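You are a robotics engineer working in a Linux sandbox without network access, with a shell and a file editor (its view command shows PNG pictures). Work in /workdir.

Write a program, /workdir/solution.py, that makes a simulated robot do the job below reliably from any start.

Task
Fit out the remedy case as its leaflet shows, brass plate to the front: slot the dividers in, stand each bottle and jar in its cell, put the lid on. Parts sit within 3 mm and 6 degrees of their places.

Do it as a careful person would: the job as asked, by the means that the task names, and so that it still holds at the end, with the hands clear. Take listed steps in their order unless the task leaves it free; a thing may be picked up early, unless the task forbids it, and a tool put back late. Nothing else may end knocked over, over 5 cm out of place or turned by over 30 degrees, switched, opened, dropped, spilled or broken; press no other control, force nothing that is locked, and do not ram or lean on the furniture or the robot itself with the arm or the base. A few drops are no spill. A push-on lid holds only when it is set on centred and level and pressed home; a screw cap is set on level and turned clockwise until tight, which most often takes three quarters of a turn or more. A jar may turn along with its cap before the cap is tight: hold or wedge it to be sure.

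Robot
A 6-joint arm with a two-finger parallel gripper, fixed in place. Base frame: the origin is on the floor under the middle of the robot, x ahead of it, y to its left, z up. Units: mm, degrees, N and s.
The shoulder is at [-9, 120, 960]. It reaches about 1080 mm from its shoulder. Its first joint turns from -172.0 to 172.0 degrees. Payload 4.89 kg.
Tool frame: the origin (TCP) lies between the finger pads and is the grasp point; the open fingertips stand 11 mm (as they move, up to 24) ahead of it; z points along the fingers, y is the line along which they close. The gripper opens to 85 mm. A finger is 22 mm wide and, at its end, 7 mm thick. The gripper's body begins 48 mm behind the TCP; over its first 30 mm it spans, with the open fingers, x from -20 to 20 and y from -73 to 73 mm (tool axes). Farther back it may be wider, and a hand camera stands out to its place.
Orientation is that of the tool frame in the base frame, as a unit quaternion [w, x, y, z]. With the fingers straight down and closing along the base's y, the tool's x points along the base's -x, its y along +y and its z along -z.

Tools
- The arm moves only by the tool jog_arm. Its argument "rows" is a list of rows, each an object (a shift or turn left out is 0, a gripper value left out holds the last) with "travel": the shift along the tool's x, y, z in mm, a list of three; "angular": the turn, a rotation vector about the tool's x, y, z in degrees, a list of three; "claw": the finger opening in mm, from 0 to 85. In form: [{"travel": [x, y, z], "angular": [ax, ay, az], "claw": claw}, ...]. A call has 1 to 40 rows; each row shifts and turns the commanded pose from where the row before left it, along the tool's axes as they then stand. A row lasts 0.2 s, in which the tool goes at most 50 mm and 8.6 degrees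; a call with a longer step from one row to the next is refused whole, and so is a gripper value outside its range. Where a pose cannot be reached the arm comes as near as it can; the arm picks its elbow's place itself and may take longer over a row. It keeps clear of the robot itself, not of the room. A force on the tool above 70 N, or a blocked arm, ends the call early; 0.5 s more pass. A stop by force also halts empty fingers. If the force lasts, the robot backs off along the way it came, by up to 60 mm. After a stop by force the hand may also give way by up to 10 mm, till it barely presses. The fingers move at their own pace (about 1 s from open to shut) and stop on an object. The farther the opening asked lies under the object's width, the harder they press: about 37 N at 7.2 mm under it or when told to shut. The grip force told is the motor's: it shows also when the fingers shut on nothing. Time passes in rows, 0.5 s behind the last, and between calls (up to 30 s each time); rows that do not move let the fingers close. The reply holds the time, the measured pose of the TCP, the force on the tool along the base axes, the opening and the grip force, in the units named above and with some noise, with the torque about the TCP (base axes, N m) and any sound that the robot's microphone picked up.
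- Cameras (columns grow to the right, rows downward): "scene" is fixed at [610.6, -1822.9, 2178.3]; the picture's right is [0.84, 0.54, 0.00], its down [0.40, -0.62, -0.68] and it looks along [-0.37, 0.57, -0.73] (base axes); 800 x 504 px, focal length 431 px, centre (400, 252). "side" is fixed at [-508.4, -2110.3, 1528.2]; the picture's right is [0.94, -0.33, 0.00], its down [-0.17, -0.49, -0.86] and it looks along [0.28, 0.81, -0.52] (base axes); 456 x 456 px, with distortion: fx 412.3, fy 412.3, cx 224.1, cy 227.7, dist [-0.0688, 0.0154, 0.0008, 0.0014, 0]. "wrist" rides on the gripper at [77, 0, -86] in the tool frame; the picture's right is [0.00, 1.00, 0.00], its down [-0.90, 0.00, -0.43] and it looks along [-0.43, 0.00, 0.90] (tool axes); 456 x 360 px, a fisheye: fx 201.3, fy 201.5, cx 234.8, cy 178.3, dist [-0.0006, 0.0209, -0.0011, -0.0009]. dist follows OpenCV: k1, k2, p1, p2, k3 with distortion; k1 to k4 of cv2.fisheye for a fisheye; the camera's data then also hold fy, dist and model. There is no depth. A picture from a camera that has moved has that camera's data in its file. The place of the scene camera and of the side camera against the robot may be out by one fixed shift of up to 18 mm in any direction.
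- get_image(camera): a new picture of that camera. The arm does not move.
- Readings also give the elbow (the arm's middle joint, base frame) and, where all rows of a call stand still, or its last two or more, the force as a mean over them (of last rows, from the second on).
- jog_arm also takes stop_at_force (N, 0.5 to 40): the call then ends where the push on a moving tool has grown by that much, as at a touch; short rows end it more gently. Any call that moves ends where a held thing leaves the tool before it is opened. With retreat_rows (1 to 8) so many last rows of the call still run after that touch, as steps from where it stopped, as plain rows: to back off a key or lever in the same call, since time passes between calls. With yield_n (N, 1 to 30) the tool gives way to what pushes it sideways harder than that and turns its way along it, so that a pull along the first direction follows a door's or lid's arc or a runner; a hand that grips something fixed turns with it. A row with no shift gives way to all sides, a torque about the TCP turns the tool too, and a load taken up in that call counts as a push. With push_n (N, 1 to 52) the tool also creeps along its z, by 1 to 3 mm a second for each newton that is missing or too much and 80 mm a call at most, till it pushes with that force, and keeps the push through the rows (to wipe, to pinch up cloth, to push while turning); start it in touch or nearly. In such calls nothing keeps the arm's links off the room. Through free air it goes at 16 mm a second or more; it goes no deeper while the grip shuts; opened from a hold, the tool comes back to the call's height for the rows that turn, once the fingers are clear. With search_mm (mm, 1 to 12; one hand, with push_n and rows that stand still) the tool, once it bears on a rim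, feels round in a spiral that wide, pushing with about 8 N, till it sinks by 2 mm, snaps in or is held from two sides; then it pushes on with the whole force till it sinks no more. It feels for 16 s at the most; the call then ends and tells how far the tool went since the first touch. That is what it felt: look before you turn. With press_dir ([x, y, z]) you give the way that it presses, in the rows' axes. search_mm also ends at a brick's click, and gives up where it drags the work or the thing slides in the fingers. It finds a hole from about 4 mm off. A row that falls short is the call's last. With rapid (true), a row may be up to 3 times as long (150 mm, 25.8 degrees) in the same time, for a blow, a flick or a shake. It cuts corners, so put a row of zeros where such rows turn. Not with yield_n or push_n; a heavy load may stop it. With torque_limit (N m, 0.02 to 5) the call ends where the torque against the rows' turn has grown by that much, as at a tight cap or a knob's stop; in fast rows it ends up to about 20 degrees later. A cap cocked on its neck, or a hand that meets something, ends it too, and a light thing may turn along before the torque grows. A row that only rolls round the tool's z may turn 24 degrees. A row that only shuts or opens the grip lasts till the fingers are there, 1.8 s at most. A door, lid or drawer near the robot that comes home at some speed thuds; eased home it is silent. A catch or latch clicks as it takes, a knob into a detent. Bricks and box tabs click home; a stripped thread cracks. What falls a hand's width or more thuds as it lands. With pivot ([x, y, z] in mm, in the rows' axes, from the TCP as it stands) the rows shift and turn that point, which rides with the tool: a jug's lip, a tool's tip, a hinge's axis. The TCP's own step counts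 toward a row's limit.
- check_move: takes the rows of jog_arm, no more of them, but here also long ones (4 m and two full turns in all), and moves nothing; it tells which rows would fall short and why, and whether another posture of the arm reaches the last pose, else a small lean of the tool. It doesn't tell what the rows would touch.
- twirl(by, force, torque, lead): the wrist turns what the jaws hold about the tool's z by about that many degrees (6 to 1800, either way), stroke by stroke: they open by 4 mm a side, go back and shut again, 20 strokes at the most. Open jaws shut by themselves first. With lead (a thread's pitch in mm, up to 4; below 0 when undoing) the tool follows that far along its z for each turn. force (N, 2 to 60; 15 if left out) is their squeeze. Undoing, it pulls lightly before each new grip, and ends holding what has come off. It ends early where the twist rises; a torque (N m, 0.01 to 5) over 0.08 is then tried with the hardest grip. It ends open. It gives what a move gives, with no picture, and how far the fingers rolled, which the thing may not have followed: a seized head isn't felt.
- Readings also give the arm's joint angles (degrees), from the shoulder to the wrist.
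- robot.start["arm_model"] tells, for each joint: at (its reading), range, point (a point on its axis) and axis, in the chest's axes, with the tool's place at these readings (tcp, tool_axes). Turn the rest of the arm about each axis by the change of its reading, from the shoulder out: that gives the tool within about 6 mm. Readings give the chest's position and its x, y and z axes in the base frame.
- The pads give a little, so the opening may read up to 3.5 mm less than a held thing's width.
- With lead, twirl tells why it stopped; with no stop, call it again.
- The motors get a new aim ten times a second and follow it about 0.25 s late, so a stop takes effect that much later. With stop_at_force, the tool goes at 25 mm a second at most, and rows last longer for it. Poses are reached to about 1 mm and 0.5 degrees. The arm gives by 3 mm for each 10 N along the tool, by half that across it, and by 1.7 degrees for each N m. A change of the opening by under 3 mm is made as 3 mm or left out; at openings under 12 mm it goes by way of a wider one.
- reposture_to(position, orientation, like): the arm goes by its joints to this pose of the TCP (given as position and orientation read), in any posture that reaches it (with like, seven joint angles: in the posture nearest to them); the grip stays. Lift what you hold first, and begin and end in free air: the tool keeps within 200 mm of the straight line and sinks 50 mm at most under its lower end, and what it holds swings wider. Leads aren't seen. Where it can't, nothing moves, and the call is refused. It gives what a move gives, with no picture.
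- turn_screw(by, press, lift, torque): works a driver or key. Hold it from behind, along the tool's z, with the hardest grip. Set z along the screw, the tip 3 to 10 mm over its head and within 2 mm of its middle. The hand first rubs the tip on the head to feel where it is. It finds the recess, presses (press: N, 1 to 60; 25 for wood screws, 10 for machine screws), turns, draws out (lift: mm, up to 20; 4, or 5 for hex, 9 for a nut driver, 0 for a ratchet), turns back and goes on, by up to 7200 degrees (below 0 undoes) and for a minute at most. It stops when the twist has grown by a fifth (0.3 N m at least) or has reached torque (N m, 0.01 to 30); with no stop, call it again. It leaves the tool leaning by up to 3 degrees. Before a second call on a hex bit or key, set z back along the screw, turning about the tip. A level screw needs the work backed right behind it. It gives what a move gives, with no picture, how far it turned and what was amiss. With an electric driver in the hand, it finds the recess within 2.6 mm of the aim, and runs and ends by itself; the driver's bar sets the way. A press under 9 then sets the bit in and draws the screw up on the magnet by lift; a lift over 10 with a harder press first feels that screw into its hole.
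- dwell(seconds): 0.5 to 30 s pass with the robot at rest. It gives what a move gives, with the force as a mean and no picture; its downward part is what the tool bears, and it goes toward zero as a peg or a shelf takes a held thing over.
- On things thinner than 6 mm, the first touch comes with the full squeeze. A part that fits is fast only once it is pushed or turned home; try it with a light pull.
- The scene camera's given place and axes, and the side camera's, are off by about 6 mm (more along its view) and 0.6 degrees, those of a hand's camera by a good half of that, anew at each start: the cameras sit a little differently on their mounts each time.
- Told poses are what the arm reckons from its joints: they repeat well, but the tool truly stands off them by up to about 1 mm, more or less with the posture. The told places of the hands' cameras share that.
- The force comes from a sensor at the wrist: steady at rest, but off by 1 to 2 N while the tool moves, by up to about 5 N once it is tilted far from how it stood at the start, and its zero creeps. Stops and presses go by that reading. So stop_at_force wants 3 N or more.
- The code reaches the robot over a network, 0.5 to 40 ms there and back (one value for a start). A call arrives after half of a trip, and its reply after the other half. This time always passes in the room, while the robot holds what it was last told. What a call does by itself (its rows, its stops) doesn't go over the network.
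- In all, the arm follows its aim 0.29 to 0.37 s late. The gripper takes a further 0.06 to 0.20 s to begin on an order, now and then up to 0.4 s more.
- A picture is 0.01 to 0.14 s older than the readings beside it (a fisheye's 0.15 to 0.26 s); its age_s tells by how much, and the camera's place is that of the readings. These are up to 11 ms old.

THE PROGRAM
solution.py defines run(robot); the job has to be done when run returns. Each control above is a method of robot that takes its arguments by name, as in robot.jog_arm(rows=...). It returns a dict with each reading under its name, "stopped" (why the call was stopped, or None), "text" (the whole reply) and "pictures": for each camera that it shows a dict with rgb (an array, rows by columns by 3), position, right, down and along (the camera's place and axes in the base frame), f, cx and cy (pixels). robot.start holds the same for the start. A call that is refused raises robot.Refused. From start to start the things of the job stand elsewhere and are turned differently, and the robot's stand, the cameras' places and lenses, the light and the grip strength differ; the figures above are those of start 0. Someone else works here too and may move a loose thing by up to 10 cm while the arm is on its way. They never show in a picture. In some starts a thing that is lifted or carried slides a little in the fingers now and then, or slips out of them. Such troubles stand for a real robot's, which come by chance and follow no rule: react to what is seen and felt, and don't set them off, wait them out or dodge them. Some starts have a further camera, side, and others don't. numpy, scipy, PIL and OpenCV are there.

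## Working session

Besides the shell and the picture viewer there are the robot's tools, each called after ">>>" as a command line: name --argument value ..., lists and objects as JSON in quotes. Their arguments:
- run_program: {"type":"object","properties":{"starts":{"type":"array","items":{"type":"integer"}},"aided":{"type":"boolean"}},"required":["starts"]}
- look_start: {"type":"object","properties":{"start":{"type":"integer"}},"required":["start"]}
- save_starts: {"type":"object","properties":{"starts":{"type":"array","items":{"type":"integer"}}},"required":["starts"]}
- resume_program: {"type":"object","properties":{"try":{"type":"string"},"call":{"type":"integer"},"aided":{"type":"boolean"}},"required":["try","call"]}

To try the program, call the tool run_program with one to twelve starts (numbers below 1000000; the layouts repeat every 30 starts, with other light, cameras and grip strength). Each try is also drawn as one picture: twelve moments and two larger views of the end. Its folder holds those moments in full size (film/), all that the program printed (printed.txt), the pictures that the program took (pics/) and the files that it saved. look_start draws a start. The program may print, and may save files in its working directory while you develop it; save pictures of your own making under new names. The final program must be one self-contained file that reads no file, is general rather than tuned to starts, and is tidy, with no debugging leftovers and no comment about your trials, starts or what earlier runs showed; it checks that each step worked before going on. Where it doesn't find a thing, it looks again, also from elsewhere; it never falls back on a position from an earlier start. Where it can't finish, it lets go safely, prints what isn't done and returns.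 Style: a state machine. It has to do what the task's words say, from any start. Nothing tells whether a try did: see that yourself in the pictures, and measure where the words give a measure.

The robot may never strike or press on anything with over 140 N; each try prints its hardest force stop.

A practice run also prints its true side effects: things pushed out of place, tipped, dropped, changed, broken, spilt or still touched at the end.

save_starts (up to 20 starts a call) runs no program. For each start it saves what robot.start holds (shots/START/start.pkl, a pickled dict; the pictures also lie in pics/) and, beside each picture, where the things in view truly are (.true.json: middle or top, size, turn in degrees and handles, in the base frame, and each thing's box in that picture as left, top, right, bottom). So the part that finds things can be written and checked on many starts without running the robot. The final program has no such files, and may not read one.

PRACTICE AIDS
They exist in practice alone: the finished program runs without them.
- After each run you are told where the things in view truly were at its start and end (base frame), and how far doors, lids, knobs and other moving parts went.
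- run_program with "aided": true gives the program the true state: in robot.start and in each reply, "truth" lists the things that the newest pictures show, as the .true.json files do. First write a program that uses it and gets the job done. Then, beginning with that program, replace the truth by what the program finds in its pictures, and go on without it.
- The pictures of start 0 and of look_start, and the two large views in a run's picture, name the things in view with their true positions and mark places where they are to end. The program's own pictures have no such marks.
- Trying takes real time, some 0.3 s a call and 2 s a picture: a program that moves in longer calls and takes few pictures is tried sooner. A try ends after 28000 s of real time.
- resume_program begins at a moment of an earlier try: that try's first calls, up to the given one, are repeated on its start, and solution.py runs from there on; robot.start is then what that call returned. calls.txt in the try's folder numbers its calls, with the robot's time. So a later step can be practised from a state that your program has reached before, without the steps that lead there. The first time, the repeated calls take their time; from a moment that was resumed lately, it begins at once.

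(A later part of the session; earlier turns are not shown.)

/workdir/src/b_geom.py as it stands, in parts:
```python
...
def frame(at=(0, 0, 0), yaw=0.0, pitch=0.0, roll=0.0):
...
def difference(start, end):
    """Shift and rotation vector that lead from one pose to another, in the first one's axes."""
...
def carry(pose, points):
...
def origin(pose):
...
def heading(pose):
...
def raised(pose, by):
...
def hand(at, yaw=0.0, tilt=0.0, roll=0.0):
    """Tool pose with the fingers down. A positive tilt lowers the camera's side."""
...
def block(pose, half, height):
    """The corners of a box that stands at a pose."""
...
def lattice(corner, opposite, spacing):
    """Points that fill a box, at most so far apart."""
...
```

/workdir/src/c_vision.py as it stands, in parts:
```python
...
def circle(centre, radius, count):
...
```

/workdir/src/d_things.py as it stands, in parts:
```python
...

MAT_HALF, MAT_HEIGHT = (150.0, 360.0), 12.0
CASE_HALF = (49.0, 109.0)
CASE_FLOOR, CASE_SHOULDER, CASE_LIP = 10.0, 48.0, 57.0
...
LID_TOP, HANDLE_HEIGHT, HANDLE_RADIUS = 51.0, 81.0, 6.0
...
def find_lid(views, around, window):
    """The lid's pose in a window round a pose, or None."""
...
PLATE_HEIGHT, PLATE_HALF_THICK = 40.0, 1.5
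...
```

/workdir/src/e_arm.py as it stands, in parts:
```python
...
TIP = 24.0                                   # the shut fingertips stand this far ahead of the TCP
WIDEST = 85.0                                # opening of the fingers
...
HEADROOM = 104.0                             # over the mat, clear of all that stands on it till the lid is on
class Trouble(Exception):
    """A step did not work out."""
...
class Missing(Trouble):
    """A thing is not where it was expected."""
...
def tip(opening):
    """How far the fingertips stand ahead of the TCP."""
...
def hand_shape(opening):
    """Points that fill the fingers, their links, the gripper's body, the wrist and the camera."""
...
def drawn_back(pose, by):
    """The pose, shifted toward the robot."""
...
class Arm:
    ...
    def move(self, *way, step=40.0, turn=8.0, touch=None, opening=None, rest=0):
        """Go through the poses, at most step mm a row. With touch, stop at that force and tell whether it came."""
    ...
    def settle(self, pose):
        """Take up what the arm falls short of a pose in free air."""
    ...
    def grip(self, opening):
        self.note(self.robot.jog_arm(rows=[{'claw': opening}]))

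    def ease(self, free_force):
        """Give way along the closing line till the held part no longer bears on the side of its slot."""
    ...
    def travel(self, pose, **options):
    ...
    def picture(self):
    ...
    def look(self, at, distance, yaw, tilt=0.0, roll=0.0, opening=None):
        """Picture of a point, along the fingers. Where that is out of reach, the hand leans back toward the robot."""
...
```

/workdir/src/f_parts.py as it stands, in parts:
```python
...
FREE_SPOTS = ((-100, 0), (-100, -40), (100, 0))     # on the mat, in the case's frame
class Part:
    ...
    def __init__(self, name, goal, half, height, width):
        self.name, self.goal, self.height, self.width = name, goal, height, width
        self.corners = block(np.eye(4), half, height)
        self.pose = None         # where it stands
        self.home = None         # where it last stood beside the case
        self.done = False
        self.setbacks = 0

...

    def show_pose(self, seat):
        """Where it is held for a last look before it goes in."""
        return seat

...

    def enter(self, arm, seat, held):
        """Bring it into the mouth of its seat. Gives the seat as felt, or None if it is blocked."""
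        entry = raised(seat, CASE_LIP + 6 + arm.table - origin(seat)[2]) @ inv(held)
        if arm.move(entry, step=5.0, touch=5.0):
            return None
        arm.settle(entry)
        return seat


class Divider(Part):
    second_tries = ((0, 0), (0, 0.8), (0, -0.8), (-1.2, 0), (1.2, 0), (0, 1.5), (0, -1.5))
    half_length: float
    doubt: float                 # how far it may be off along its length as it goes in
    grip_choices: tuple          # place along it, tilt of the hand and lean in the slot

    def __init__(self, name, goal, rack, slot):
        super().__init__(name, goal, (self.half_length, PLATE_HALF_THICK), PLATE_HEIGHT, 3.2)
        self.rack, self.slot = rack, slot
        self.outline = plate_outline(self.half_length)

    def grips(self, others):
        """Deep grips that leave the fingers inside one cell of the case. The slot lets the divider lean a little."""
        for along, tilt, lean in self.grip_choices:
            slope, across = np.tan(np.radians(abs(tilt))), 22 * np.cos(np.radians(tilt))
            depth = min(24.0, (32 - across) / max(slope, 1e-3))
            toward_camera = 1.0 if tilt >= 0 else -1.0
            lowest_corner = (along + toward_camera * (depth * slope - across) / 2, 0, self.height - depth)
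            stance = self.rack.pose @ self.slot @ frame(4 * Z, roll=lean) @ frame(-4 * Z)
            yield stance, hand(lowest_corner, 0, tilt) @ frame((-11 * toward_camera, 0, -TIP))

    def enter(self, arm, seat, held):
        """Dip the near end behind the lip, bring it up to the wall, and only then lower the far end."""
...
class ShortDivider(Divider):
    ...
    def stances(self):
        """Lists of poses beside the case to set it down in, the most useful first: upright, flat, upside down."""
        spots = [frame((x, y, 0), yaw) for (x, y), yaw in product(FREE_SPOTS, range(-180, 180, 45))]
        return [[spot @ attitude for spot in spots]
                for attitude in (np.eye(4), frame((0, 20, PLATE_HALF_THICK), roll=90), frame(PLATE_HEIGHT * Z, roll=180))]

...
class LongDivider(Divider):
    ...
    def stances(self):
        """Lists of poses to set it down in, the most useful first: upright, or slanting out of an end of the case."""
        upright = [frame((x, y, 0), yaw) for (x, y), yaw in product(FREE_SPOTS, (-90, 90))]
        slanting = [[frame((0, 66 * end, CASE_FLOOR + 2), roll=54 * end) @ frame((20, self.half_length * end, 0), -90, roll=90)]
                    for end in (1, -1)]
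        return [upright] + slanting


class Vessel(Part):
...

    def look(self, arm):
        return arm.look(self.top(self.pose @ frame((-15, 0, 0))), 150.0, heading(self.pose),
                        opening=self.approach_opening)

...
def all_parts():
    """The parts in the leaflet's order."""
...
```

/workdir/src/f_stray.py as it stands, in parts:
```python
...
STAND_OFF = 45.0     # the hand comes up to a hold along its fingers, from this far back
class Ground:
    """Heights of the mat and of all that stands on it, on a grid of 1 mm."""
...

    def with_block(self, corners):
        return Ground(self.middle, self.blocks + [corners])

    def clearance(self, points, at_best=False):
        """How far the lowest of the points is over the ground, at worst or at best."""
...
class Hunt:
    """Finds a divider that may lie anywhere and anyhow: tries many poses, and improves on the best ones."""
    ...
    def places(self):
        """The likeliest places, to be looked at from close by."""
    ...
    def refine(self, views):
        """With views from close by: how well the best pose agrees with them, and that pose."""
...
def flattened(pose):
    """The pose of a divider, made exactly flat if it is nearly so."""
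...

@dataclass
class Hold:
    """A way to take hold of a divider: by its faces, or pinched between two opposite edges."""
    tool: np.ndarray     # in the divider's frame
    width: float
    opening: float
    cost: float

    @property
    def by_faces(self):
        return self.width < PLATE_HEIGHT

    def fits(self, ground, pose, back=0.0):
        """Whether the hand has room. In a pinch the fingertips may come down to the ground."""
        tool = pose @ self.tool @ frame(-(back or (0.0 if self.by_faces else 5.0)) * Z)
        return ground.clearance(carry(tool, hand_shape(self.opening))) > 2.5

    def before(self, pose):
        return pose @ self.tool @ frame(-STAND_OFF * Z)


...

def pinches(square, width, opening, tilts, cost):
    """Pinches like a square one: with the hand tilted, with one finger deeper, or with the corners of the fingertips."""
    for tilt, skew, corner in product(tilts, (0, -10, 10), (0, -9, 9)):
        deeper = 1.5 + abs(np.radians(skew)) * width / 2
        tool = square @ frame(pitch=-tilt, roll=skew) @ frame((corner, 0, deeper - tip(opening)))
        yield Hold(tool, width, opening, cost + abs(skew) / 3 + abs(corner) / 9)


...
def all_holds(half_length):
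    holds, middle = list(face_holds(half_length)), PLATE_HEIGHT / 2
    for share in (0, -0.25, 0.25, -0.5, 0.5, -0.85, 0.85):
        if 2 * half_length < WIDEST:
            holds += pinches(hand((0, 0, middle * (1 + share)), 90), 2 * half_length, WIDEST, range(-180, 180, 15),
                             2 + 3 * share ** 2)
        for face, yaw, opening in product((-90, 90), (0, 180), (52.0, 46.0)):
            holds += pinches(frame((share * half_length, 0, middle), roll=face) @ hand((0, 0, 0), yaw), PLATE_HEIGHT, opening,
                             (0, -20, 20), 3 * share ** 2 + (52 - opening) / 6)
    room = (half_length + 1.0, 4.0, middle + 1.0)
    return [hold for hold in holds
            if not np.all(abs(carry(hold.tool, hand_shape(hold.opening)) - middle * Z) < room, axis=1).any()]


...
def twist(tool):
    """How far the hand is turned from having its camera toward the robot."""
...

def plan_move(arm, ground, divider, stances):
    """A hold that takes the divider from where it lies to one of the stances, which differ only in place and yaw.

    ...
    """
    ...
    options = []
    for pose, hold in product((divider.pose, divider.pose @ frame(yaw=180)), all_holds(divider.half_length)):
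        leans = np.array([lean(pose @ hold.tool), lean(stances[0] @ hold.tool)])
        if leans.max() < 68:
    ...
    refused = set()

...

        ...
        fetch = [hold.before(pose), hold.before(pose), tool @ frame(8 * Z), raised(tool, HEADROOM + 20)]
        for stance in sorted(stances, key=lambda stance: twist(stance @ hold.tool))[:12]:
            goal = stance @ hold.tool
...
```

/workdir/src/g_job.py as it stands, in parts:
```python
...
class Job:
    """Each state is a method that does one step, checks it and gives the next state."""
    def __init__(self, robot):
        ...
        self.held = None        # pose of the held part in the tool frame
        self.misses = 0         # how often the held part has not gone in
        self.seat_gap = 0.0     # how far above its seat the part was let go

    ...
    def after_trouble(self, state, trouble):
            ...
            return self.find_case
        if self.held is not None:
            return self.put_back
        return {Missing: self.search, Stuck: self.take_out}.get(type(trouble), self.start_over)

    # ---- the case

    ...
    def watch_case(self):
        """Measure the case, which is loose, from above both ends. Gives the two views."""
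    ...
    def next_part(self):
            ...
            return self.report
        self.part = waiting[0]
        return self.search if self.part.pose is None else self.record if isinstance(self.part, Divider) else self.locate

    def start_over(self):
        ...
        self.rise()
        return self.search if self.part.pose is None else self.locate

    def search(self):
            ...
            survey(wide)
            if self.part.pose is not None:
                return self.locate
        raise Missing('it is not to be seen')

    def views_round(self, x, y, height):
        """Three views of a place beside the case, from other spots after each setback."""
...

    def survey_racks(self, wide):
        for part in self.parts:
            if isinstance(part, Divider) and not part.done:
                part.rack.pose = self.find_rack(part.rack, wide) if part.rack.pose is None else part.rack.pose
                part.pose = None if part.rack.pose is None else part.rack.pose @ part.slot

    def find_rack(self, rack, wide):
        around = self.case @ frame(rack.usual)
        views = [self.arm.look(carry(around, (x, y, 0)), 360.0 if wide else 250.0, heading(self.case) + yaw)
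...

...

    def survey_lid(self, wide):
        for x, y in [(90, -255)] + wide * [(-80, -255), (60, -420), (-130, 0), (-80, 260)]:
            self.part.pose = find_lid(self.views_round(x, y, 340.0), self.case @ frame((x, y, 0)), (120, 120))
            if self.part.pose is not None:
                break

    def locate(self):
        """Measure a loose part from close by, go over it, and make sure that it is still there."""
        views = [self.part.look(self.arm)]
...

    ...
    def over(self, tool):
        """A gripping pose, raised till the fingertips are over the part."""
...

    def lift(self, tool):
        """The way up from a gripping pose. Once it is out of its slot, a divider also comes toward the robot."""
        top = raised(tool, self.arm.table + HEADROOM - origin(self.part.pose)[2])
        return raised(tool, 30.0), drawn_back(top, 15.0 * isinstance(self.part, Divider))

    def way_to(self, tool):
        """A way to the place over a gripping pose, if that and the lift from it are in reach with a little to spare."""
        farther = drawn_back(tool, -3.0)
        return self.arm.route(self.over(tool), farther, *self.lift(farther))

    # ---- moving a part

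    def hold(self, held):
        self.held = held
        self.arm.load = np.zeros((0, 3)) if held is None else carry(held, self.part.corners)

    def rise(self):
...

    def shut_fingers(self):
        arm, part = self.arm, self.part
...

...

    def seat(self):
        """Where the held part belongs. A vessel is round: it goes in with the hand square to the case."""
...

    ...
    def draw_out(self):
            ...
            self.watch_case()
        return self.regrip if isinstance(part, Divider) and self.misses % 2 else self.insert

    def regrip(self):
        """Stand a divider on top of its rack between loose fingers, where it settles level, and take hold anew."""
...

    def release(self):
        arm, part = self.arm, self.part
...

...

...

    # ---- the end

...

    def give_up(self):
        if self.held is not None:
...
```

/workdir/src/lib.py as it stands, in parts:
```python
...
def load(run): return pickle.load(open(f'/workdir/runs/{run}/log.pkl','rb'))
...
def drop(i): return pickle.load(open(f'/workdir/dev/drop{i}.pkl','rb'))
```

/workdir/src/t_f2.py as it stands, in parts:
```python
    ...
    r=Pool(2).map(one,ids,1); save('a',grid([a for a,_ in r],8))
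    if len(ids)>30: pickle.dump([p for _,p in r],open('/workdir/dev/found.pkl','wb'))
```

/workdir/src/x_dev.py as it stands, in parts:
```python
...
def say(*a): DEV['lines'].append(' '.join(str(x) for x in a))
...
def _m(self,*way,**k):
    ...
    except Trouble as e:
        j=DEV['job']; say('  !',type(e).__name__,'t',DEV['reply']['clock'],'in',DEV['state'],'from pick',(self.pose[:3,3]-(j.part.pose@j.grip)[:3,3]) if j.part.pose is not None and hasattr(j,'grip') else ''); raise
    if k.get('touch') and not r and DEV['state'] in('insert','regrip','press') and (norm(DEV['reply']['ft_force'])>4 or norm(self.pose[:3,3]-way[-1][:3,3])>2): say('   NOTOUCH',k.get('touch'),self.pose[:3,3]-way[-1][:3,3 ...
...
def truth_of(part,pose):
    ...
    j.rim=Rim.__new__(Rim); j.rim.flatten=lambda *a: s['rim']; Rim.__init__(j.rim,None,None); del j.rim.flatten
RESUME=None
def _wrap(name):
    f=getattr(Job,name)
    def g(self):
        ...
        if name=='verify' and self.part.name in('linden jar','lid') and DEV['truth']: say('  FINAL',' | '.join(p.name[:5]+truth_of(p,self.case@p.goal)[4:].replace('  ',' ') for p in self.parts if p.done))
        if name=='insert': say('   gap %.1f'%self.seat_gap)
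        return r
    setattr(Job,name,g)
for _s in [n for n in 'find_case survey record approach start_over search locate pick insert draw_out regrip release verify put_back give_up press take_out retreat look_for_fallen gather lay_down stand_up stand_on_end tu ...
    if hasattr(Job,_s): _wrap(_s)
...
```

View /workdir/v/a.png

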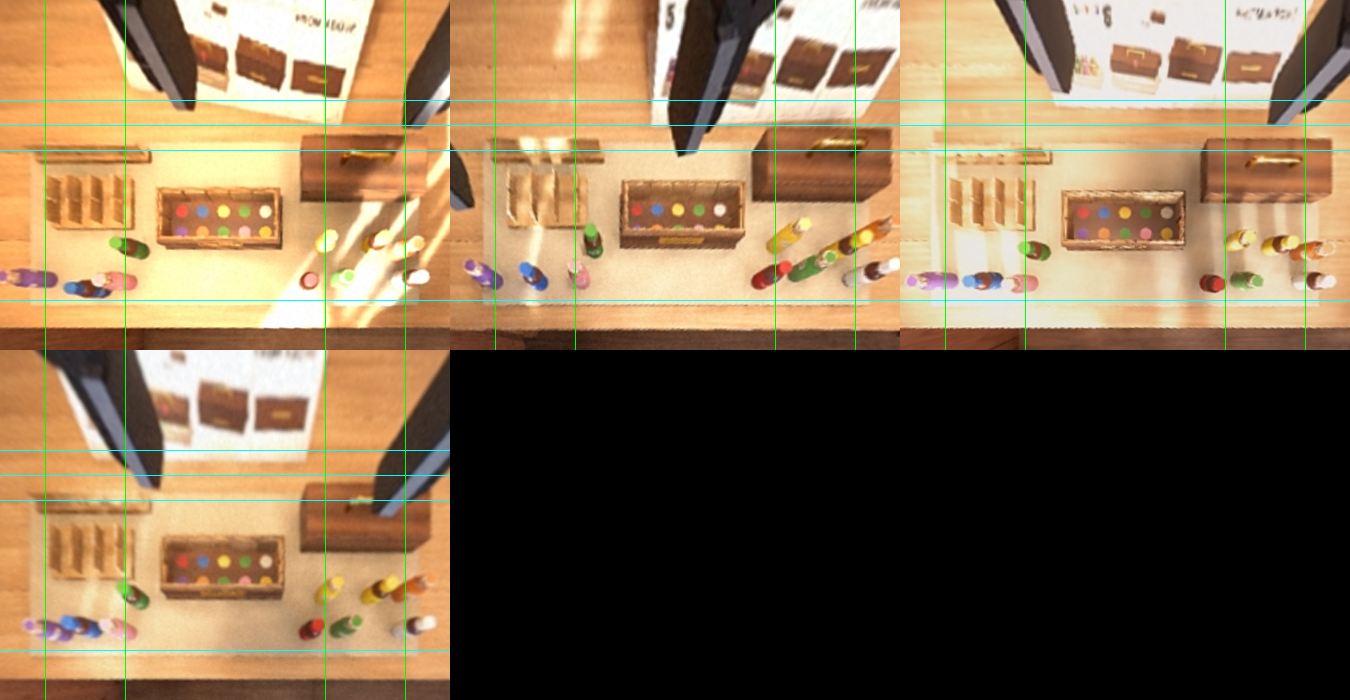

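```bash
cd /workdir/src; python - <<'EOF'
def sub(p,*pairs):
    s=open(p).read()
    for a,b in pairs:
        assert a in s,(p,a)
        s=s.replace(a,b)
    open(p,'w').write(s)
def between(p,a,b,new):
    s=open(p).read(); i=s.index(a); j=s.index(b,i) if b else len(s); open(p,'w').write(s[:i]+new+s[j:])
sub('d_things.py',("(150.0, 360.0)","(160.0, 390.0)"))
sub('f_parts.py',("frame((0, 20, PLATE_HALF_THICK), roll=90)","frame((0, 20, 8), roll=90)"),
 ("CASE_FLOOR + 2), roll","CASE_FLOOR + 13), roll"),
 ("# where it last stood beside the case","# where it is set down if it cannot go in as it is held"))
between('f_parts.py','''    def grips(self, others):
        """Deep grips''','    def enter(self, arm, seat, held):\n        """Dip','''    def deep_grip(self, along, tilt):
        """The deepest grip that leaves the fingers inside one cell of the case."""
        slope, across = np.tan(np.radians(abs(tilt))), 22 * np.cos(np.radians(tilt))
        depth = min(24.0, (32 - across) / max(slope, 1e-3))
        toward_camera = 1.0 if tilt >= 0 else -1.0
        lowest_corner = (along + toward_camera * (depth * slope - across) / 2, 0, self.height - depth)
        return hand(lowest_corner, 0, tilt) @ frame((-11 * toward_camera, 0, -TIP))

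    def grips(self, others):
        """Poses in its slot, which lets it lean a little, each with a grip."""
        for along, tilt, lean in self.grip_choices:
            yield self.rack.pose @ self.slot @ frame(4 * Z, roll=lean) @ frame(-4 * Z), self.deep_grip(along, tilt)

''')
sub('f_stray.py',('''def plan_move(arm, ground, divider, stances):
    """A hold that''','''def plan_move(arm, ground, divider, holds, stances):
    """A hold that'''),("all_holds(divider.half_length)):\n        leans","holds):\n        leans"),
('''        return self.width < PLATE_HEIGHT''','''        return 0 < self.width < PLATE_HEIGHT'''),
('"""A way to take hold of a divider: by its faces, or pinched between two opposite edges."""','"""A way to hold a divider: by its faces, pinched between two opposite edges, or under the shut fingertips."""'))
s=open('f_stray.py').read()
s+='''

def plan_drag(arm, ground, divider):
    """Like plan_move, for sliding a lying divider under the fingertips to the nearest place where it can be pinched."""
    middle = PLATE_HEIGHT / 2 * Z
    presses = [Hold(frame(middle, roll=face) @ hand(PLATE_HALF_THICK * Z, yaw, tilt) @ frame(-TIP * Z), 0.0, 0.0, abs(tilt) / 10)
               for face, yaw, tilt in product((-90, 90), range(0, 360, 45), (0, 20, -20))]
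    grips = [hold for hold in all_holds(divider.half_length)
             if not hold.by_faces and hold.cost < 2.1 and lean(divider.pose @ hold.tool) < 45]
    face = lattice((-divider.half_length, 0, 0), (divider.half_length, 0, PLATE_HEIGHT), 5.0)
    centre = carry(divider.pose, middle)

    def slid(x, y, yaw):
        return frame(centre + ground.middle[:3, :3] @ (x, y, 0), yaw) @ frame(-centre) @ divider.pose

    def room(pose):
        return ground.clearance(carry(pose, face), at_best=True)

    for step in sorted(product(range(-64, 65, 16), range(-64, 65, 16), range(-30, 31, 10)), key=norm)[1:]:
        if min(room(slid(*np.multiply(step, share))) for share in (0.3, 0.6, 1.1)) > min(room(divider.pose), 0) - 0.5:
            if any(hold.fits(ground, slid(*step)) for hold in grips):
                return plan_move(arm, ground, divider, presses, [slid(*step)])
    return None
'''
s=s.replace('''    def with_block(self''','''    @classmethod
    def round_case(cls, case, dividers, others):
        """The mat, the leaflet behind it, the case, the racks, their slots and grooves, and the other parts."""
        blocks = [block(case @ frame((415 + rise, -80, 0)), (200, 335), rise + 30) for rise in range(0, 200, 25)]
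        blocks += [block(case, half, height) for half, height in ((MAT_HALF, 0), (CASE_HALF, CASE_SHOULDER),
                   ((45, 105), CASE_LIP), ((41, 101), 51), ((38, 98), CASE_FLOOR))]
        blocks += [block(part.rack.pose, part.rack.half, part.rack.height) for part in dividers]
        blocks += [block(pose, (part.half_length + 1, 1), 0) for part in dividers
                   for pose in (part.rack.pose @ part.slot, case @ part.goal)]
        return cls(case, blocks + [carry(part.pose, part.corners) for part in others])

    def with_block(self''')
open('f_stray.py','w').write(s)

p='g_job.py'
sub(p,('''        if self.held is not None:
            return self.put_back
        return {Missing''','''        if self.held is not None:
            return self.put_back
        if isinstance(self.part, Divider):
            return self.start_over
        return {Missing'''),
("self.part = waiting[0]\n        return self.search if self.part.pose is None else self.record if isinstance(self.part, Divider) else self.locate",
 "self.part, self.before = waiting[0], []\n        return self.search if self.part.pose is None else self.look_at_part()"),
('''        return self.search if self.part.pose is None else self.locate
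''','''        return self.search if self.part.pose is None or self.part.setbacks % 3 == 0 else self.look_at_part()

    def look_at_part(self):
        """The state that looks at this kind of part, once its place is roughly known."""
        if isinstance(self.part, Divider):
            return self.hunt if self.before else self.record
        return self.locate
'''),
('''            if self.part.pose is not None:
                return self.locate''','''            if self.part.pose is not None:
                return self.look_at_part()'''))
between(p,'    def survey_racks(','    def find_rack','''    def survey_racks(self, wide):
        dividers = [part for part in self.parts if isinstance(part, Divider) and not part.done]
        for rack in dict.fromkeys(part.rack for part in dividers):
            rack.pose = self.find_rack(rack, wide)
        for part in dividers:
            part.pose = None if part.rack.pose is None else part.rack.pose @ part.slot

''')
between(p,'    def survey_lid(','    def locate','''    def survey_lid(self, wide):
        lid = self.parts[-1]
        for x, y in [(90, -255)] + wide * [(-80, -255), (60, -420), (-130, 0), (-80, 260)]:
            lid.pose = find_lid(self.views_round(x, y, 340.0), self.case @ frame((x, y, 0)), (120, 120))
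            if lid.pose is not None:
                break

''')
between(p,'    def lift(self, tool):','    # ---- moving a part','''    def lift(self, tool):
        """The way up from a gripping pose. At the edge of the reach, it bends toward the robot once the part is free."""
        top = raised(tool, self.arm.table + HEADROOM - origin(self.part.pose)[2])
        return raised(tool, 30.0), drawn_back(top, self.bend)

    def way_to(self, tool):
        """A way to the place over a gripping pose, if that and the lift from it are in reach with a little to spare."""
        farther = drawn_back(tool, -3.0)
        for self.bend in (0.0, 15.0)[:1 + isinstance(self.part, Divider)]:
            way = self.arm.route(self.over(tool), farther, *self.lift(farther))
            if way:
                return way
        return None

''')
between(p,'    def shut_fingers(self):','    def seat(self)','''    def shut_fingers(self, width, opening):
        """Shut the fingers toward an opening, on something of this width."""
        arm = self.arm
        before = arm.opening
        arm.grip(opening)
        found = arm.opening
        if not width - 2.0 - 0.03 * width < found < width + 2.0:
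            self.hold(None)
            arm.grip(before)
            raise Missing(f'the fingers shut to {found:.0f} mm')

    def pick(self):
        arm, part = self.arm, self.part
        tool = part.pose @ self.grip
        arm.move(self.over(tool))
        if arm.move(tool, step=5.0, touch=6.0):
            raise Trouble('the fingers met something on the way down')
        arm.settle(tool)
        free_force = arm.force
        self.shut_fingers(part.width, part.shut)
        self.hold(inv(self.grip))
        arm.ease(free_force)
        part.home, self.misses = arm.aim @ self.held, 0
        if isinstance(part, Divider):
            part.home = self.case @ frame((*FREE_SPOTS[0], 0), heading(part.goal))
        out, top = self.lift(arm.aim)
        arm.move(out, step=7.5)
        arm.move(top, step=15.0)
        return self.insert

''')
between(p,'    def regrip(self):','    def release','''    def set_down(self):
        """Lower the held part at its place beside the case, till it bears."""
        arm, tool = self.arm, self.part.home @ inv(self.held)
        self.rise()
        arm.travel(tool, step=30.0, turn=6.0)
        if not arm.move(raised(tool, 15.0), step=5.0, touch=5.0):
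            arm.move(raised(tool, -12.0), step=2.0, touch=4.0)

    def regrip(self):
        """Stand a divider on the mat between loose fingers, where it settles level, and take hold of it squarely."""
        arm, part = self.arm, self.part
        self.set_down()
        arm.grip(part.width + 6)
        self.hold(None)
        self.grip = part.deep_grip(*part.grip_choices[0][:2])
        arm.move(part.home @ self.grip, step=2.5, turn=4.0, touch=6.0, rest=1)
        self.shut_fingers(part.width, part.shut)
        self.hold(inv(self.grip))
        self.rise()
        return self.insert

    def put_down(self):
        """Set the held part down beside the case and let go of it."""
        arm = self.arm
        self.set_down()
        arm.grip(arm.opening + 10)
        self.hold(None)
        self.part.pose = self.part.home
        arm.move(arm.aim @ frame(-STAND_OFF * Z), step=5.0)
        self.rise()
        self.watch_case()
        return self.look_at_part()

''')
between(p,'    # ---- the end','    def give_up','''    # ---- a divider astray

    def others(self):
        return [part for part in self.parts if part is not self.part and part.pose is not None]

    def ground(self):
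        dividers = [part for part in self.parts if isinstance(part, Divider) and part.rack.pose is not None]
        return Ground.round_case(self.case, dividers, self.others())

    def hunt(self):
        """Find the divider by what has changed, and see from four sides how it lies."""
        arm, part, after, found = self.arm, self.part, [], []
        for view in self.before:
            arm.travel(view.tool, opening=20.0, rest=1)
            after.append(arm.picture())
        hunt = Hunt(part, [other.pose for other in self.others()], self.ground(), self.before, after)
        yaw = heading(self.case) + (0, 0, 30, -30)[part.setbacks % 4]
        for place in hunt.places():
            found.append(hunt.refine([arm.look(place, 215.0, yaw, tilt, roll)
                                      for tilt, roll in ((24, 0), (0, 24), (-16, 0), (0, -24))]))
            match, pose = max(found, key=first)
            if match > 0.33 and norm(origin(pose) - place) < 70:
                break
        if match < 0.18:
            raise Missing('it is not to be seen')
        part.pose = flattened(pose)
        return self.fetch

    def come_up(self, hold, short):
        """Go to a hold on the divider, to so far short of it."""
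        arm, pose = self.arm, self.part.pose
        tool = pose @ hold.tool @ frame(-short * Z)
        arm.travel(hold.before(pose), opening=hold.opening)
        if arm.move(hold.before(pose), step=5.0, touch=6.0) or arm.move(tool, step=2.5, touch=5.0):
            tool = arm.aim @ frame(-3.0 * Z)
            if norm(difference(tool, pose @ hold.tool)[:3]) > 13.0:
                raise Trouble('the fingers met something on the way to it')
            arm.move(tool)
        arm.settle(tool)

    def fetch(self):
        """Take hold of the divider so that it can be set down upright, or else in a way that is easier to go on from."""
        arm, part, ground = self.arm, self.part, self.ground()
        for stances in part.stances():
            plan = plan_move(arm, ground, part, all_holds(part.half_length), [self.case @ stance for stance in stances])
            if plan:
                break
        else:
            return self.drag
        part.pose, hold, part.home = plan
        self.come_up(hold, 0.0 if hold.by_faces else 7.0)
        if not hold.by_faces and arm.move(part.pose @ hold.tool @ frame(6.0 * Z), step=0.6, touch=4.0, rest=2):
            arm.move(arm.aim @ frame(-1.0 * Z))
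        self.shut_fingers(hold.width, max(hold.width - 9.0, 0.0))
        self.hold(inv(arm.pose) @ part.pose)
        self.misses = 0
        arm.move(raised(arm.aim, 30.0), step=5.0)
        return self.regrip if hold.by_faces and part.home[2, 2] > 0.99 else self.put_down

    def drag(self):
        """There is no room to take hold of the divider: slide it under the fingertips to where there is."""
        arm, part = self.arm, self.part
        plan = plan_drag(arm, self.ground(), part)
        if plan is None:
            raise Trouble('the fingers cannot get at it')
        part.pose, hold, goal = plan
        self.come_up(hold, 9.0)
        if not arm.move(part.pose @ hold.tool @ frame(12.0 * Z), step=1.0, touch=4.0, rest=2):
            raise Missing('it is not under the fingers')
        arm.move(arm.aim @ frame(1.5 * Z))
        arm.move(goal @ inv(part.pose) @ arm.aim, step=2.0, turn=2.0, touch=15.0)
        self.rise()
        self.watch_case()
        return self.hunt

    # ---- the end

''')
sub(p,("self.put_back","self.put_down"),("        self.misses = 0         # how","        self.bend = 0.0         # how far the way up from the grip bends toward the robot\n        self.misses = 0         # how"),
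("return self.regrip if isinstance(part, Divider) and self.misses % 2 else self.insert","return self.regrip if isinstance(part, Divider) else self.insert"))
sub('f_parts.py',("@dataclass\nclass Rack","@dataclass(eq=False)\nclass Rack"),("second_tries = ((0, 0), (0, 0.8), (0, -0.8), (-1.2, 0), (1.2, 0), (0, 1.5), (0, -1.5))","second_tries = ((0, 0), (0, 0.9), (0, -0.9))"))
sub('e_arm.py',("rows=[{'claw': opening}]","rows=[{'claw': min(opening, WIDEST)}]"))
sub('x_dev.py',("put_back give_up press take_out retreat look_for_fallen gather lay_down stand_up stand_on_end turn_over slot_in","put_down give_up press take_out hunt fetch drag"),
("        if name=='insert': say('   gap","""        if name=='hunt': say('   found',np.rint(carry(inv(self.case)@self.part.pose,20*Z)),'normal %.0f up %.0f'%tuple(np.degrees(np.arccos(np.clip([abs(self.part.pose[2,1]),self.part.pose[2,2]],-1,1)))),truth_of(self.part,self.part.pose))
        if name=='fetch': say('   opening',self.arm.opening)
        if name=='insert': say('   gap"""),
("SNAP=[]\n","""_refine=Hunt.refine
def _r(self,v):
    q,p=_refine(self,v); say('   refine #%d %.2f'%(len(LOG)-4,q),truth_of(self.divider,p)); return q,p
Hunt.refine=_r
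_pm=plan_move
def plan_move(arm,*a):
    r=_pm(arm,*a)
    if r:
        pose,hold,s=r; c=inv(DEV['job'].case)@s
        say('   plan w',hold.width,hold.opening,'at',np.rint(carry(hold.tool,tip(hold.opening)*Z)),'cost %.1f lean %.0f %.0f twist %.0f %.0f'%(hold.cost,lean(pose@hold.tool),lean(s@hold.tool),twist(pose@hold.tool),twist(s@hold.tool)),'to',np.rint(carry(c,20*Z)),'up %.1f'%c[2,2])
    return r
SNAP=[]
"""),("if j.part.pose is not None and hasattr(j,'grip') else ''","if j.part.pose is not None and j.grip is not None else '',str(e)[:60]"),
("RESUME=None\n","""_at=Job.after_trouble
def _a(self,state,t): say('  ! trouble',str(t)[:120]); return _at(self,state,t)
Job.after_trouble=_a
RESUME=None
"""))
EOF
cat > t_f3.py <<'EOF'
import sys
exec(open('lib.py').read())
def scene(d):
    S=d['snap']; case=d['case']; parts=all_parts(); n=[p.name for p in parts].index(d['name'])
    parts[0].rack.pose,parts[4].rack.pose=S['racks']
    for p,q in zip(parts,S['parts']): p.pose=q['pose']; p.done=q['done']
    others=[p for k,p in enumerate(parts) if (k>n or p.done) and k!=n and p.pose is not None]
    return parts[n],[p.pose for p in others],Ground.round_case(case,parts[:5],others)
F=pickle.load(open('/workdir/dev/found.pkl','rb'))
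class A:
    def route(self,*w): return twist(w[2])<150
for i in [int(a) for a in sys.argv[1:]] or range(37):
    d=drop(i); part,others,G=scene(d); part.pose=flattened(F[i]); t0=time.time(); c=d['case']
    for k,st in enumerate(part.stances()):
        r=plan_move(A(),G,part,all_holds(part.half_length),[c@s for s in st])
        if r: break
    else: k='drag'; r=plan_drag(A(),G,part)
    print(i,d['name'][:5],np.rint(carry(inv(c)@part.pose,20*Z)),'normal',np.rint(np.degrees(np.arccos(abs(part.pose[2,1])))),end=' ')
    if r:
        pose,hold,s=r; print('kind',k,'w',hold.width,hold.opening,'at',np.rint(carry(hold.tool,tip(hold.opening)*Z)),'cost %.1f lean %.0f %.0f twist %.0f %.0f'%(hold.cost,lean(pose@hold.tool),lean(s@hold.tool),twist(pose@hold.tool),twist(s@hold.tool)),np.rint(carry(inv(c)@s,20*Z)),np.rint(norm(difference(pose,s)[3:])),end='')
    print(' %.1fs'%(time.time()-t0))
EOF
OMP_NUM_THREADS=1 python t_f3.py 0 1 2 6 8 9 10 14 18 19 21 24 25 35 36
```

```text
0 short [ 23. 248.  16.] normal 0.0 kind 1 w 40.0 52.0 at [10. -2. 20.] cost 0.2 lean 0 0 twist 33 13 [100.   0.   8.] 1.0 1.2s
1 short [-1. 52. 12.] normal 0.0 kind drag w 0.0 0.0 at [ 0. -2. 20.] cost 0.0 lean 0 0 twist 11 4 [-1. 20. 12.] 10.0 0.9s
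2 short [ 21. 163.   9.] normal 27.0 kind 0 w 81.0 85.0 at [-0. -8. 21.] cost 3.2 lean 48 15 twist 78 20 [100.   0.  20.] 106.0 0.2s
6 short [-6. 78. 50.] normal 90.0 kind 0 w 3.2 20.0 at [ 6.  0. 20.] cost 0.3 lean 45 45 twist 48 46 [100.  -0.  20.] 90.0 0.1s
8 long  [172. 251.  -4.] normal 20.0  2.0s
9 long  [176. 254.  -3.] normal 20.0  1.3s
10 short [-1. 53. 11.] normal 0.0  1.2s
14 short [-1. -6. 32.] normal 31.0 kind 1 w 40.0 52.0 at [ 1. -1. 20.] cost 0.0 lean 15 20 twist 17 25 [100.   0.   8.] 40.0 0.3s
18 short [ 34. 167.  10.] normal 32.0 kind 2 w 81.0 85.0 at [-0. -1.  4.] cost 4.2 lean 28 30 twist 75 30 [-100.  -40.   20.] 104.0 0.6s
19 short [  5. -66.  34.] normal 34.0 kind 1 w 40.0 46.0 at [10. -1. 20.] cost 1.2 lean 14 20 twist 81 20 [-100.  -40.    8.] 86.0 0.3s
21 short [ 41. 143.   7.] normal 21.0 kind drag w 0.0 0.0 at [ 0. -2. 20.] cost 2.0 lean 14 14 twist 45 45 [ 57. 143.   7.] 0.0 0.7s
24 short [10. 28. 50.] normal 90.0 kind 0 w 3.2 20.0 at [-8.  0. 20.] cost 0.0 lean 46 45 twist 46 45 [100.  -0.  20.] 91.0 0.1s
25 short [ 8. 76. 36.] normal 40.0 kind 1 w 40.0 52.0 at [-42.  -4.  20.] cost 3.2 lean 20 20 twist 82 20 [100.  -0.   8.] 97.0 0.3s
35 short [ 6. 72. 37.] normal 37.0 kind drag w 0.0 0.0 at [ 0.  2. 20.] cost 0.0 lean 37 37 twist 38 38 [ 6. 72. 37.] 20.0 0.8s
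36 long  [166. 252.  -2.] normal 28.0  1.6s
```

```bash
cd /workdir/src; cat > ed.py <<'EOF'
def sub(p,*pairs):
    s=open(p).read()
    for a,b in pairs:
        assert a in s,(p,a)
        s=s.replace(a,b)
    open(p,'w').write(s)
def between(p,a,b,new):
    s=open(p).read(); i=s.index(a); j=s.index(b,i) if b else len(s); open(p,'w').write(s[:i]+new+s[j:])
EOF
python - <<'EOF'
from ed import *
sub('f_stray.py',("hold.tool))[:12]:","hold.tool)):"),("not hold.by_faces and hold.cost < 2.1 and","not hold.by_faces and"),
("def pinches(square, width, opening, tilts, cost):","def pinches(square, width, opening, tilts, skews, cost):"),("product(tilts, (0, -10, 10), (0","product(tilts, skews, (0"),
("                             2 + 3 * share ** 2)","                             (0, -10, 10), 2 + 3 * share ** 2)"),("(0, -20, 20), 3 * share","(0, -20, 20), (0, -10, 10, -20, 20), 3 * share"),
("cost + abs(skew) / 3 + abs(corner) / 9)","cost + abs(skew) / 3 + abs(corner) / 9 + abs(np.sin(np.radians(2 * tilt))))"))
EOF
OMP_NUM_THREADS=1 python t_f3.py 0 1 2 8 9 10 14 18 19 21 25 35 36
cat > t_f4.py <<'EOF'
import sys
sys.argv=['',0]
exec(open('t_f3.py').read())
for i,k in((0,1),(0,2),(9,1),(9,2)):
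  d=drop(i); part,others,G=scene(d); c=d['case']
  for s0 in part.stances()[k][::1 if k==1 else 3]:
    part.pose=raised(c@s0,-11 if i==9 else -6.5*(k==1))
    for kk,st in enumerate(part.stances()):
        r=plan_move(A(),G,part,all_holds(part.half_length),[c@s for s in st])
        if r: break
    pose,hold,s=r; print(i,k,np.rint(carry(s0,20*Z)),np.rint(s0[:3,2]*10),'kind',kk,'w',hold.width,'at',np.rint(carry(hold.tool,tip(hold.opening)*Z)),'cost %.1f lean %.0f %.0f twist %.0f %.0f'%(hold.cost,lean(pose@hold.tool),lean(s@hold.tool),twist(pose@hold.tool),twist(s@hold.tool)),np.rint(carry(inv(c)@s,20*Z)))
EOF
OMP_NUM_THREADS=1 python t_f4.py | sed 's/  */ /g'
```

```text
0 short [ 23. 248.  16.] normal 0.0 kind 0 w 81.0 85.0 at [ 0.  3. 11.] cost 3.9 lean 30 60 twist 124 126 [-100.    0.   20.] 148.0 1.1s
1 short [-1. 52. 12.] normal 0.0 kind drag w 0.0 0.0 at [ 0. -2. 20.] cost 0.0 lean 0 0 twist 11 4 [-1. 20. 12.] 10.0 3.0s
2 short [ 21. 163.   9.] normal 27.0 kind 0 w 81.0 85.0 at [-0. -8. 21.] cost 3.7 lean 48 15 twist 78 20 [100.   0.  20.] 106.0 0.2s
8 long  [172. 251.  -4.] normal 20.0 kind drag w 0.0 0.0 at [ 0. -2. 20.] cost 2.0 lean 15 15 twist 66 76 [188. 251.  -4.] 10.0 2.2s
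9 long  [176. 254.  -3.] normal 20.0 kind drag w 0.0 0.0 at [ 0.  2. 20.] cost 2.0 lean 1 1 twist 20 20 [192. 254.  -3.] 0.0 1.2s
10 short [-1. 53. 11.] normal 0.0  5.5s
14 short [-1. -6. 32.] normal 31.0 kind 1 w 40.0 52.0 at [ 1. -1. 20.] cost 0.6 lean 15 20 twist 17 25 [100.   0.   8.] 40.0 0.4s
18 short [ 34. 167.  10.] normal 32.0 kind 2 w 81.0 85.0 at [ 0.  8. 14.] cost 4.2 lean 43 15 twist 82 15 [-100.  -40.   20.] 104.0 0.8s
19 short [  5. -66.  34.] normal 34.0 kind 1 w 40.0 52.0 at [20. -2. 20.] cost 0.8 lean 34 0 twist 85 4 [-100.  -40.    8.] 86.0 0.4s
21 short [ 41. 143.   7.] normal 21.0 kind drag w 0.0 0.0 at [ 0. -2. 20.] cost 2.0 lean 14 14 twist 45 45 [ 57. 143.   7.] 0.0 1.8s
25 short [ 8. 76. 36.] normal 40.0 kind 1 w 40.0 52.0 at [-42.  -4.  20.] cost 3.8 lean 20 20 twist 82 20 [100.  -0.   8.] 97.0 0.4s
35 short [ 6. 72. 37.] normal 37.0 kind drag w 0.0 0.0 at [ 0.  2. 20.] cost 0.0 lean 37 37 twist 38 37 [ 6. 72. 37.] 10.0 0.9s
36 long  [166. 252.  -2.] normal 28.0  9.0s
0 short [ 23. 248. 16.] normal 0.0 kind 0 w 81.0 85.0 at [ 0. 3. 11.] cost 3.9 lean 30 60 twist 124 126 [-100. 0. 20.] 148.0 1.2s
0 1 [-100. 0. 8.] [-0. 10. 0.] kind 1 w 40.0 at [ 0. -2. 20.] cost 0.0 lean 0 0 twist 17 13 [100. 0. 8.]
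0 1 [-100. 0. 8.] [-7. 7. 0.] kind 0 w 81.0 at [ 0. 3. 11.] cost 3.9 lean 30 60 twist 68 126 [-100. 0. 20.]
0 1 [-100. 0. 8.] [-10. -0. 0.] kind 0 w 81.0 at [ 0. 3. 11.] cost 3.9 lean 30 60 twist 34 126 [-100. 0. 20.]
0 1 [-100. 0. 8.] [-7. -7. 0.] kind 0 w 81.0 at [ 0. 3. 11.] cost 3.9 lean 30 60 twist 41 126 [-100. 0. 20.]
0 1 [-100. 0. 8.] [ 0. -10. 0.] kind 1 w 40.0 at [ 0. -2. 20.] cost 0.0 lean 0 0 twist 17 13 [100. 0. 8.]
0 1 [-100. 0. 8.] [ 7. -7. 0.] kind 1 w 40.0 at [-10. -2. 20.] cost 0.2 lean 0 0 twist 29 13 [100. 0. 8.]
0 1 [-100. 0. 8.] [10. -0. 0.] kind 2 w 81.0 at [-0. -3. 29.] cost 3.9 lean 30 60 twist 34 126 [-100. -0. 20.]
0 1 [-100. 0. 8.] [7. 7. 0.] kind 1 w 40.0 at [10. -2. 20.] cost 0.2 lean 0 0 twist 63 13 [100. 0. 8.]
0 1 [-100. -40. 8.] [-0. 10. 0.] kind 1 w 40.0 at [ 0. -2. 20.] cost 0.0 lean 0 0 twist 13 13 [100. 0. 8.]
0 1 [-100. -40. 8.] [-7. 7. 0.] kind 0 w 81.0 at [ 0. 3. 11.] cost 3.9 lean 30 60 twist 64 126 [-100. 0. 20.]
0 1 [-100. -40. 8.] [-10. -0. 0.] kind 0 w 81.0 at [ 0. 3. 11.] cost 3.9 lean 30 60 twist 33 126 [-100. 0. 20.]
0 1 [-100. -40. 8.] [-7. -7. 0.] kind 0 w 81.0 at [ 0. 3. 11.] cost 3.9 lean 30 60 twist 43 126 [-100. 0. 20.]
0 1 [-100. -40. 8.] [ 0. -10. 0.] kind 1 w 40.0 at [ 0. -2. 20.] cost 0.0 lean 0 0 twist 13 13 [100. 0. 8.]
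0 1 [-100. -40. 8.] [ 7. -7. 0.] kind 1 w 40.0 at [-10. -2. 20.] cost 0.2 lean 0 0 twist 33 13 [100. 0. 8.]
0 1 [-100. -40. 8.] [10. -0. 0.] kind 2 w 81.0 at [-0. -3. 29.] cost 3.9 lean 30 60 twist 33 126 [-100. -0. 20.]
0 1 [-100. -40. 8.] [7. 7. 0.] kind 1 w 40.0 at [10. -2. 20.] cost 0.2 lean 0 0 twist 59 13 [100. 0. 8.]
0 1 [100. 0. 8.] [-0. 10. 0.] kind 1 w 40.0 at [ 0. -2. 20.] cost 0.0 lean 0 0 twist 13 13 [100. 0. 8.]
0 1 [100. 0. 8.] [-7. 7. 0.] kind 1 w 40.0 at [-10. -2. 20.] cost 0.2 lean 0 0 twist 32 12 [100. 0. 8.]
0 1 [100. 0. 8.] [-10. -0. 0.] kind 1 w 81.0 at [-0. -2. 20.] cost 2.0 lean 0 0 twist 13 13 [100. -0. 8.]
0 1 [100. 0. 8.] [-7. -7. 0.] kind 1 w 40.0 at [10. -2. 20.] cost 0.2 lean 0 0 twist 57 12 [100. 0. 8.]
0 1 [100. 0. 8.] [ 0. -10. 0.] kind 1 w 40.0 at [ 0. -2. 20.] cost 0.0 lean 0 0 twist 13 13 [100. 0. 8.]
0 1 [100. 0. 8.] [ 7. -7. 0.] kind 0 w 81.0 at [-0. -5. 13.] cost 4.0 lean 45 45 twist 72 47 [-100. -40. 20.]
0 1 [100. 0. 8.] [10. -0. 0.] kind 0 w 81.0 at [-0. -5. 13.] cost 4.0 lean 45 45 twist 47 47 [-100. -40. 20.]
0 1 [100. 0. 8.] [7. 7. 0.] kind 0 w 81.0 at [-0. -5. 13.] cost 4.0 lean 45 45 twist 55 47 [-100. -40. 20.]
0 2 [-100. 0. 20.] [ -0. 0. -10.] kind 2 w 3.2 at [-0. 0. 24.] cost 0.0 lean 0 0 twist 17 13 [100. 0. 20.]
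0 2 [-100. -0. 20.] [ -0. -0. -10.] kind 1 w 81.0 at [-0. -1. 21.] cost 3.0 lean 45 45 twist 53 47 [100. -0. 8.]
0 2 [-100. -0. 20.] [ 0. -0. -10.] kind 1 w 81.0 at [-0. -1. 21.] cost 3.0 lean 45 45 twist 48 47 [100. -0. 8.]
0 2 [-100. -40. 20.] [ -0. 0. -10.] kind 1 w 81.0 at [-0. -1. 21.] cost 3.0 lean 45 45 twist 73 47 [100. -0. 8.]
0 2 [-100. -40. 20.] [ 0. -0. -10.] kind 2 w 3.2 at [-0. 0. 24.] cost 0.0 lean 0 0 twist 13 13 [100. 0. 20.]
0 2 [-100. -40. 20.] [ 0. 0. -10.] kind 1 w 81.0 at [ 0. 7. 26.] cost 3.9 lean 30 60 twist 44 127 [-100. 0. 8.]
0 2 [100. -0. 20.] [ -0. -0. -10.] kind 2 w 3.2 at [-0. 0. 24.] cost 0.0 lean 0 0 twist 77 13 [100. 0. 20.]
0 2 [100. -0. 20.] [ 0. -0. -10.] kind 1 w 81.0 at [ 0. 7. 21.] cost 4.1 lean 30 60 twist 125 126 [-100. 0. 8.]
9 1 [ 0. 125. 104.] [-10. -0. -0.] kind 0 w 3.2 at [62. 0. 20.] cost 0.7 lean 55 45 twist 55 91 [100. 0. 20.]
9 2 [ 0. -125. 104.] [-10. 0. 0.] kind 0 w 3.2 at [62. 0. 20.] cost 0.7 lean 55 45 twist 55 91 [100. 0. 20.]
```

```bash
cd /workdir/src; python - <<'EOF'
from ed import *
sub('f_stray.py',("[carry(part.pose, part.corners) for part in others]","[carry(part.pose, corners) for part in others for corners in part.blocks()]"))
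sub('f_parts.py',('''    def show_pose(self, seat):
        """Where''','''    def blocks(self):
        """Its shape for the hand to keep clear of, from the bottom up."""
        return [self.corners]

    def show_pose(self, seat):
        """Where'''),
('''    def look(self, arm):
        return arm.look(self.top(''','''    def blocks(self):
        shape = self.shape
        return [circle(height * Z, radius, 12).points
                for radius, height in ((shape.radius, shape.shoulder + 4), (shape.stopper_radius, shape.height))]

    def look(self, arm):
        return arm.look(self.top('''),
('''    def look(self, arm):
        return arm.look(carry(self.pose, (0, 0, LID''','''    def blocks(self):
        return [block(np.eye(4), CASE_HALF, LID_TOP), block(np.eye(4), (HANDLE_RADIUS, 55), self.height)]

    def look(self, arm):
        return arm.look(carry(self.pose, (0, 0, LID'''))
between('f_parts.py','        spots = [frame((x, y, 0), yaw)','\n    def show_pose','''        attitudes = ((np.eye(4), FREE_SPOTS, range(-180, 180, 45)),
                     (frame((0, 20, 8), roll=90), FREE_SPOTS[:2], (-45, -90, -135)),
                     (frame(PLATE_HEIGHT * Z, roll=180), FREE_SPOTS[:2], range(-135, 180, 90)))
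        return [[frame((*spot, 0), yaw) @ attitude for spot, yaw in product(spots, yaws)] for attitude, spots, yaws in attitudes]
''')
EOF
OMP_NUM_THREADS=1 python t_f3.py 18 21; sed -i 's/\[::1 if k==1 else 3\]//' t_f4.py;  OMP_NUM_THREADS=1 python t_f4.py | sed 's/  */ /g'
cat > t_a.py <<'EOF'
import sys
sys.argv=['',36]
exec(open('t_f3.py').read())
P=frame(c[:3,0]*16)@part.pose
face = lattice((-100, 0, 0), (100, 0, PLATE_HEIGHT), 5.0)
print(G.clearance(carry(part.pose,face),True),G.clearance(carry(P,face),True)); print(carry(inv(c)@part.pose,part.corners))
r=[]
for h in all_holds(100.5):
    if not h.by_faces and lean(P@h.tool)<45:
        pts=carry(P@h.tool@frame(-5*Z),hand_shape(h.opening)); cl=G.clearance(pts[:,None]); r.append((cl.min(),h.cost,lean(P@h.tool),hand_shape(h.opening)[cl.argmin()],carry(inv(c),pts[cl.argmin()])))
for x in sorted(r,key=lambda x:-x[0])[:5]: print(x)
EOF
python t_a.py
```

```text
18 short [ 34. 167.  10.] normal 32.0 kind 2 w 81.0 85.0 at [ 0.  7. 26.] cost 3.9 lean 28 30 twist 77 48 [-100.    0.   20.] 72.0 1.8s
21 short [ 41. 143.   7.] normal 21.0 kind 0 w 81.0 85.0 at [-0. -1. 14.] cost 3.1 lean 10 60 twist 95 134 [-100.    0.   20.] 152.0 0.1s
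0 short [ 23. 248. 16.] normal 0.0 kind 0 w 81.0 85.0 at [ 0. 3. 11.] cost 3.9 lean 30 60 twist 124 126 [-100. 0. 20.] 148.0 1.2s
0 1 [-100. 0. 8.] [-7. -7. 0.] kind 0 w 81.0 at [ 0. 3. 11.] cost 3.9 lean 30 60 twist 41 126 [-100. 0. 20.]
0 1 [-100. 0. 8.] [-10. -0. 0.] kind 0 w 81.0 at [ 0. 3. 11.] cost 3.9 lean 30 60 twist 34 126 [-100. 0. 20.]
0 1 [-100. 0. 8.] [-7. 7. 0.] kind 0 w 81.0 at [ 0. 3. 11.] cost 3.9 lean 30 60 twist 68 126 [-100. 0. 20.]
0 1 [-100. -40. 8.] [-7. -7. 0.] kind 0 w 81.0 at [ 0. 3. 11.] cost 3.9 lean 30 60 twist 43 126 [-100. 0. 20.]
0 1 [-100. -40. 8.] [-10. -0. 0.] kind 0 w 81.0 at [ 0. 3. 11.] cost 3.9 lean 30 60 twist 33 126 [-100. 0. 20.]
0 1 [-100. -40. 8.] [-7. 7. 0.] kind 0 w 81.0 at [ 0. 3. 11.] cost 3.9 lean 30 60 twist 64 126 [-100. 0. 20.]
0 2 [-100. 0. 20.] [ -0. 0. -10.] kind 2 w 3.2 at [-0. 0. 24.] cost 0.0 lean 0 0 twist 28 28 [-100. 0. 20.]
0 2 [-100. -0. 20.] [ -0. -0. -10.] kind 2 w 3.2 at [-0. 0. 24.] cost 0.0 lean 0 0 twist 62 28 [-100. 0. 20.]
0 2 [-100. -0. 20.] [ 0. -0. -10.] kind 2 w 3.2 at [-0. 0. 24.] cost 0.0 lean 0 0 twist 28 28 [-100. 0. 20.]
0 2 [-100. 0. 20.] [ 0. 0. -10.] kind 2 w 3.2 at [-0. 0. 24.] cost 0.0 lean 0 0 twist 62 28 [-100. 0. 20.]
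0 2 [-100. -40. 20.] [ -0. 0. -10.] kind 2 w 3.2 at [-0. 0. 24.] cost 0.0 lean 0 0 twist 32 28 [-100. 0. 20.]
0 2 [-100. -40. 20.] [ -0. -0. -10.] kind 2 w 3.2 at [-0. 0. 24.] cost 0.0 lean 0 0 twist 58 28 [-100. 0. 20.]
0 2 [-100. -40. 20.] [ 0. -0. -10.] kind 2 w 3.2 at [-0. 0. 24.] cost 0.0 lean 0 0 twist 32 28 [-100. 0. 20.]
0 2 [-100. -40. 20.] [ 0. 0. -10.] kind 2 w 3.2 at [-0. 0. 24.] cost 0.0 lean 0 0 twist 58 28 [-100. 0. 20.]
9 1 [ 0. 125. 104.] [-10. -0. -0.] kind 0 w 3.2 at [62. 0. 20.] cost 0.7 lean 55 45 twist 55 91 [100. 0. 20.]
9 2 [ 0. -125. 104.] [-10. 0. 0.] kind 0 w 3.2 at [62. 0. 20.] cost 0.7 lean 55 45 twist 55 91 [100. 0. 20.]
36 long  [166. 252.  -2.] normal 28.0  9.9s
-0.6908913870265678 -0.6908913870265678
[[147.81 151.87   7.44]
 [183.1  151.51 -11.39]
 [149.22 151.9   10.08]
 [184.51 151.54  -8.74]
 [148.49 352.86   4.81]
 [183.78 352.49 -14.02]
 [149.9  352.89   7.45]
 [185.19 352.52 -11.37]]
(np.float64(0.2585796733620782), np.float64(4.520833333333334), np.float64(18.094265596750258), array([-11.  , -30.  ,  21.37]), array([211.14, 288.1 , -11.74]))
(np.float64(0.2585796733620782), np.float64(4.520833333333334), np.float64(18.094265596750258), array([11.  , 30.  , 21.37]), array([211.14, 288.1 , -11.74]))
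(np.float64(0.1406869291934072), np.float64(5.520833333333334), np.float64(18.094265596750258), array([-11.  , -30.  ,  21.37]), array([211.17, 297.1 , -11.86]))
(np.float64(0.1406869291934072), np.float64(5.520833333333334), np.float64(18.094265596750258), array([11.  , 30.  , 21.37]), array([211.17, 297.1 , -11.86]))
(np.float64(0.04735517339327089), np.float64(6.083333333333334), np.float64(18.094265596750258), array([-11.  , -30.  ,  21.37]), array([211.2 , 304.22, -11.95]))
```

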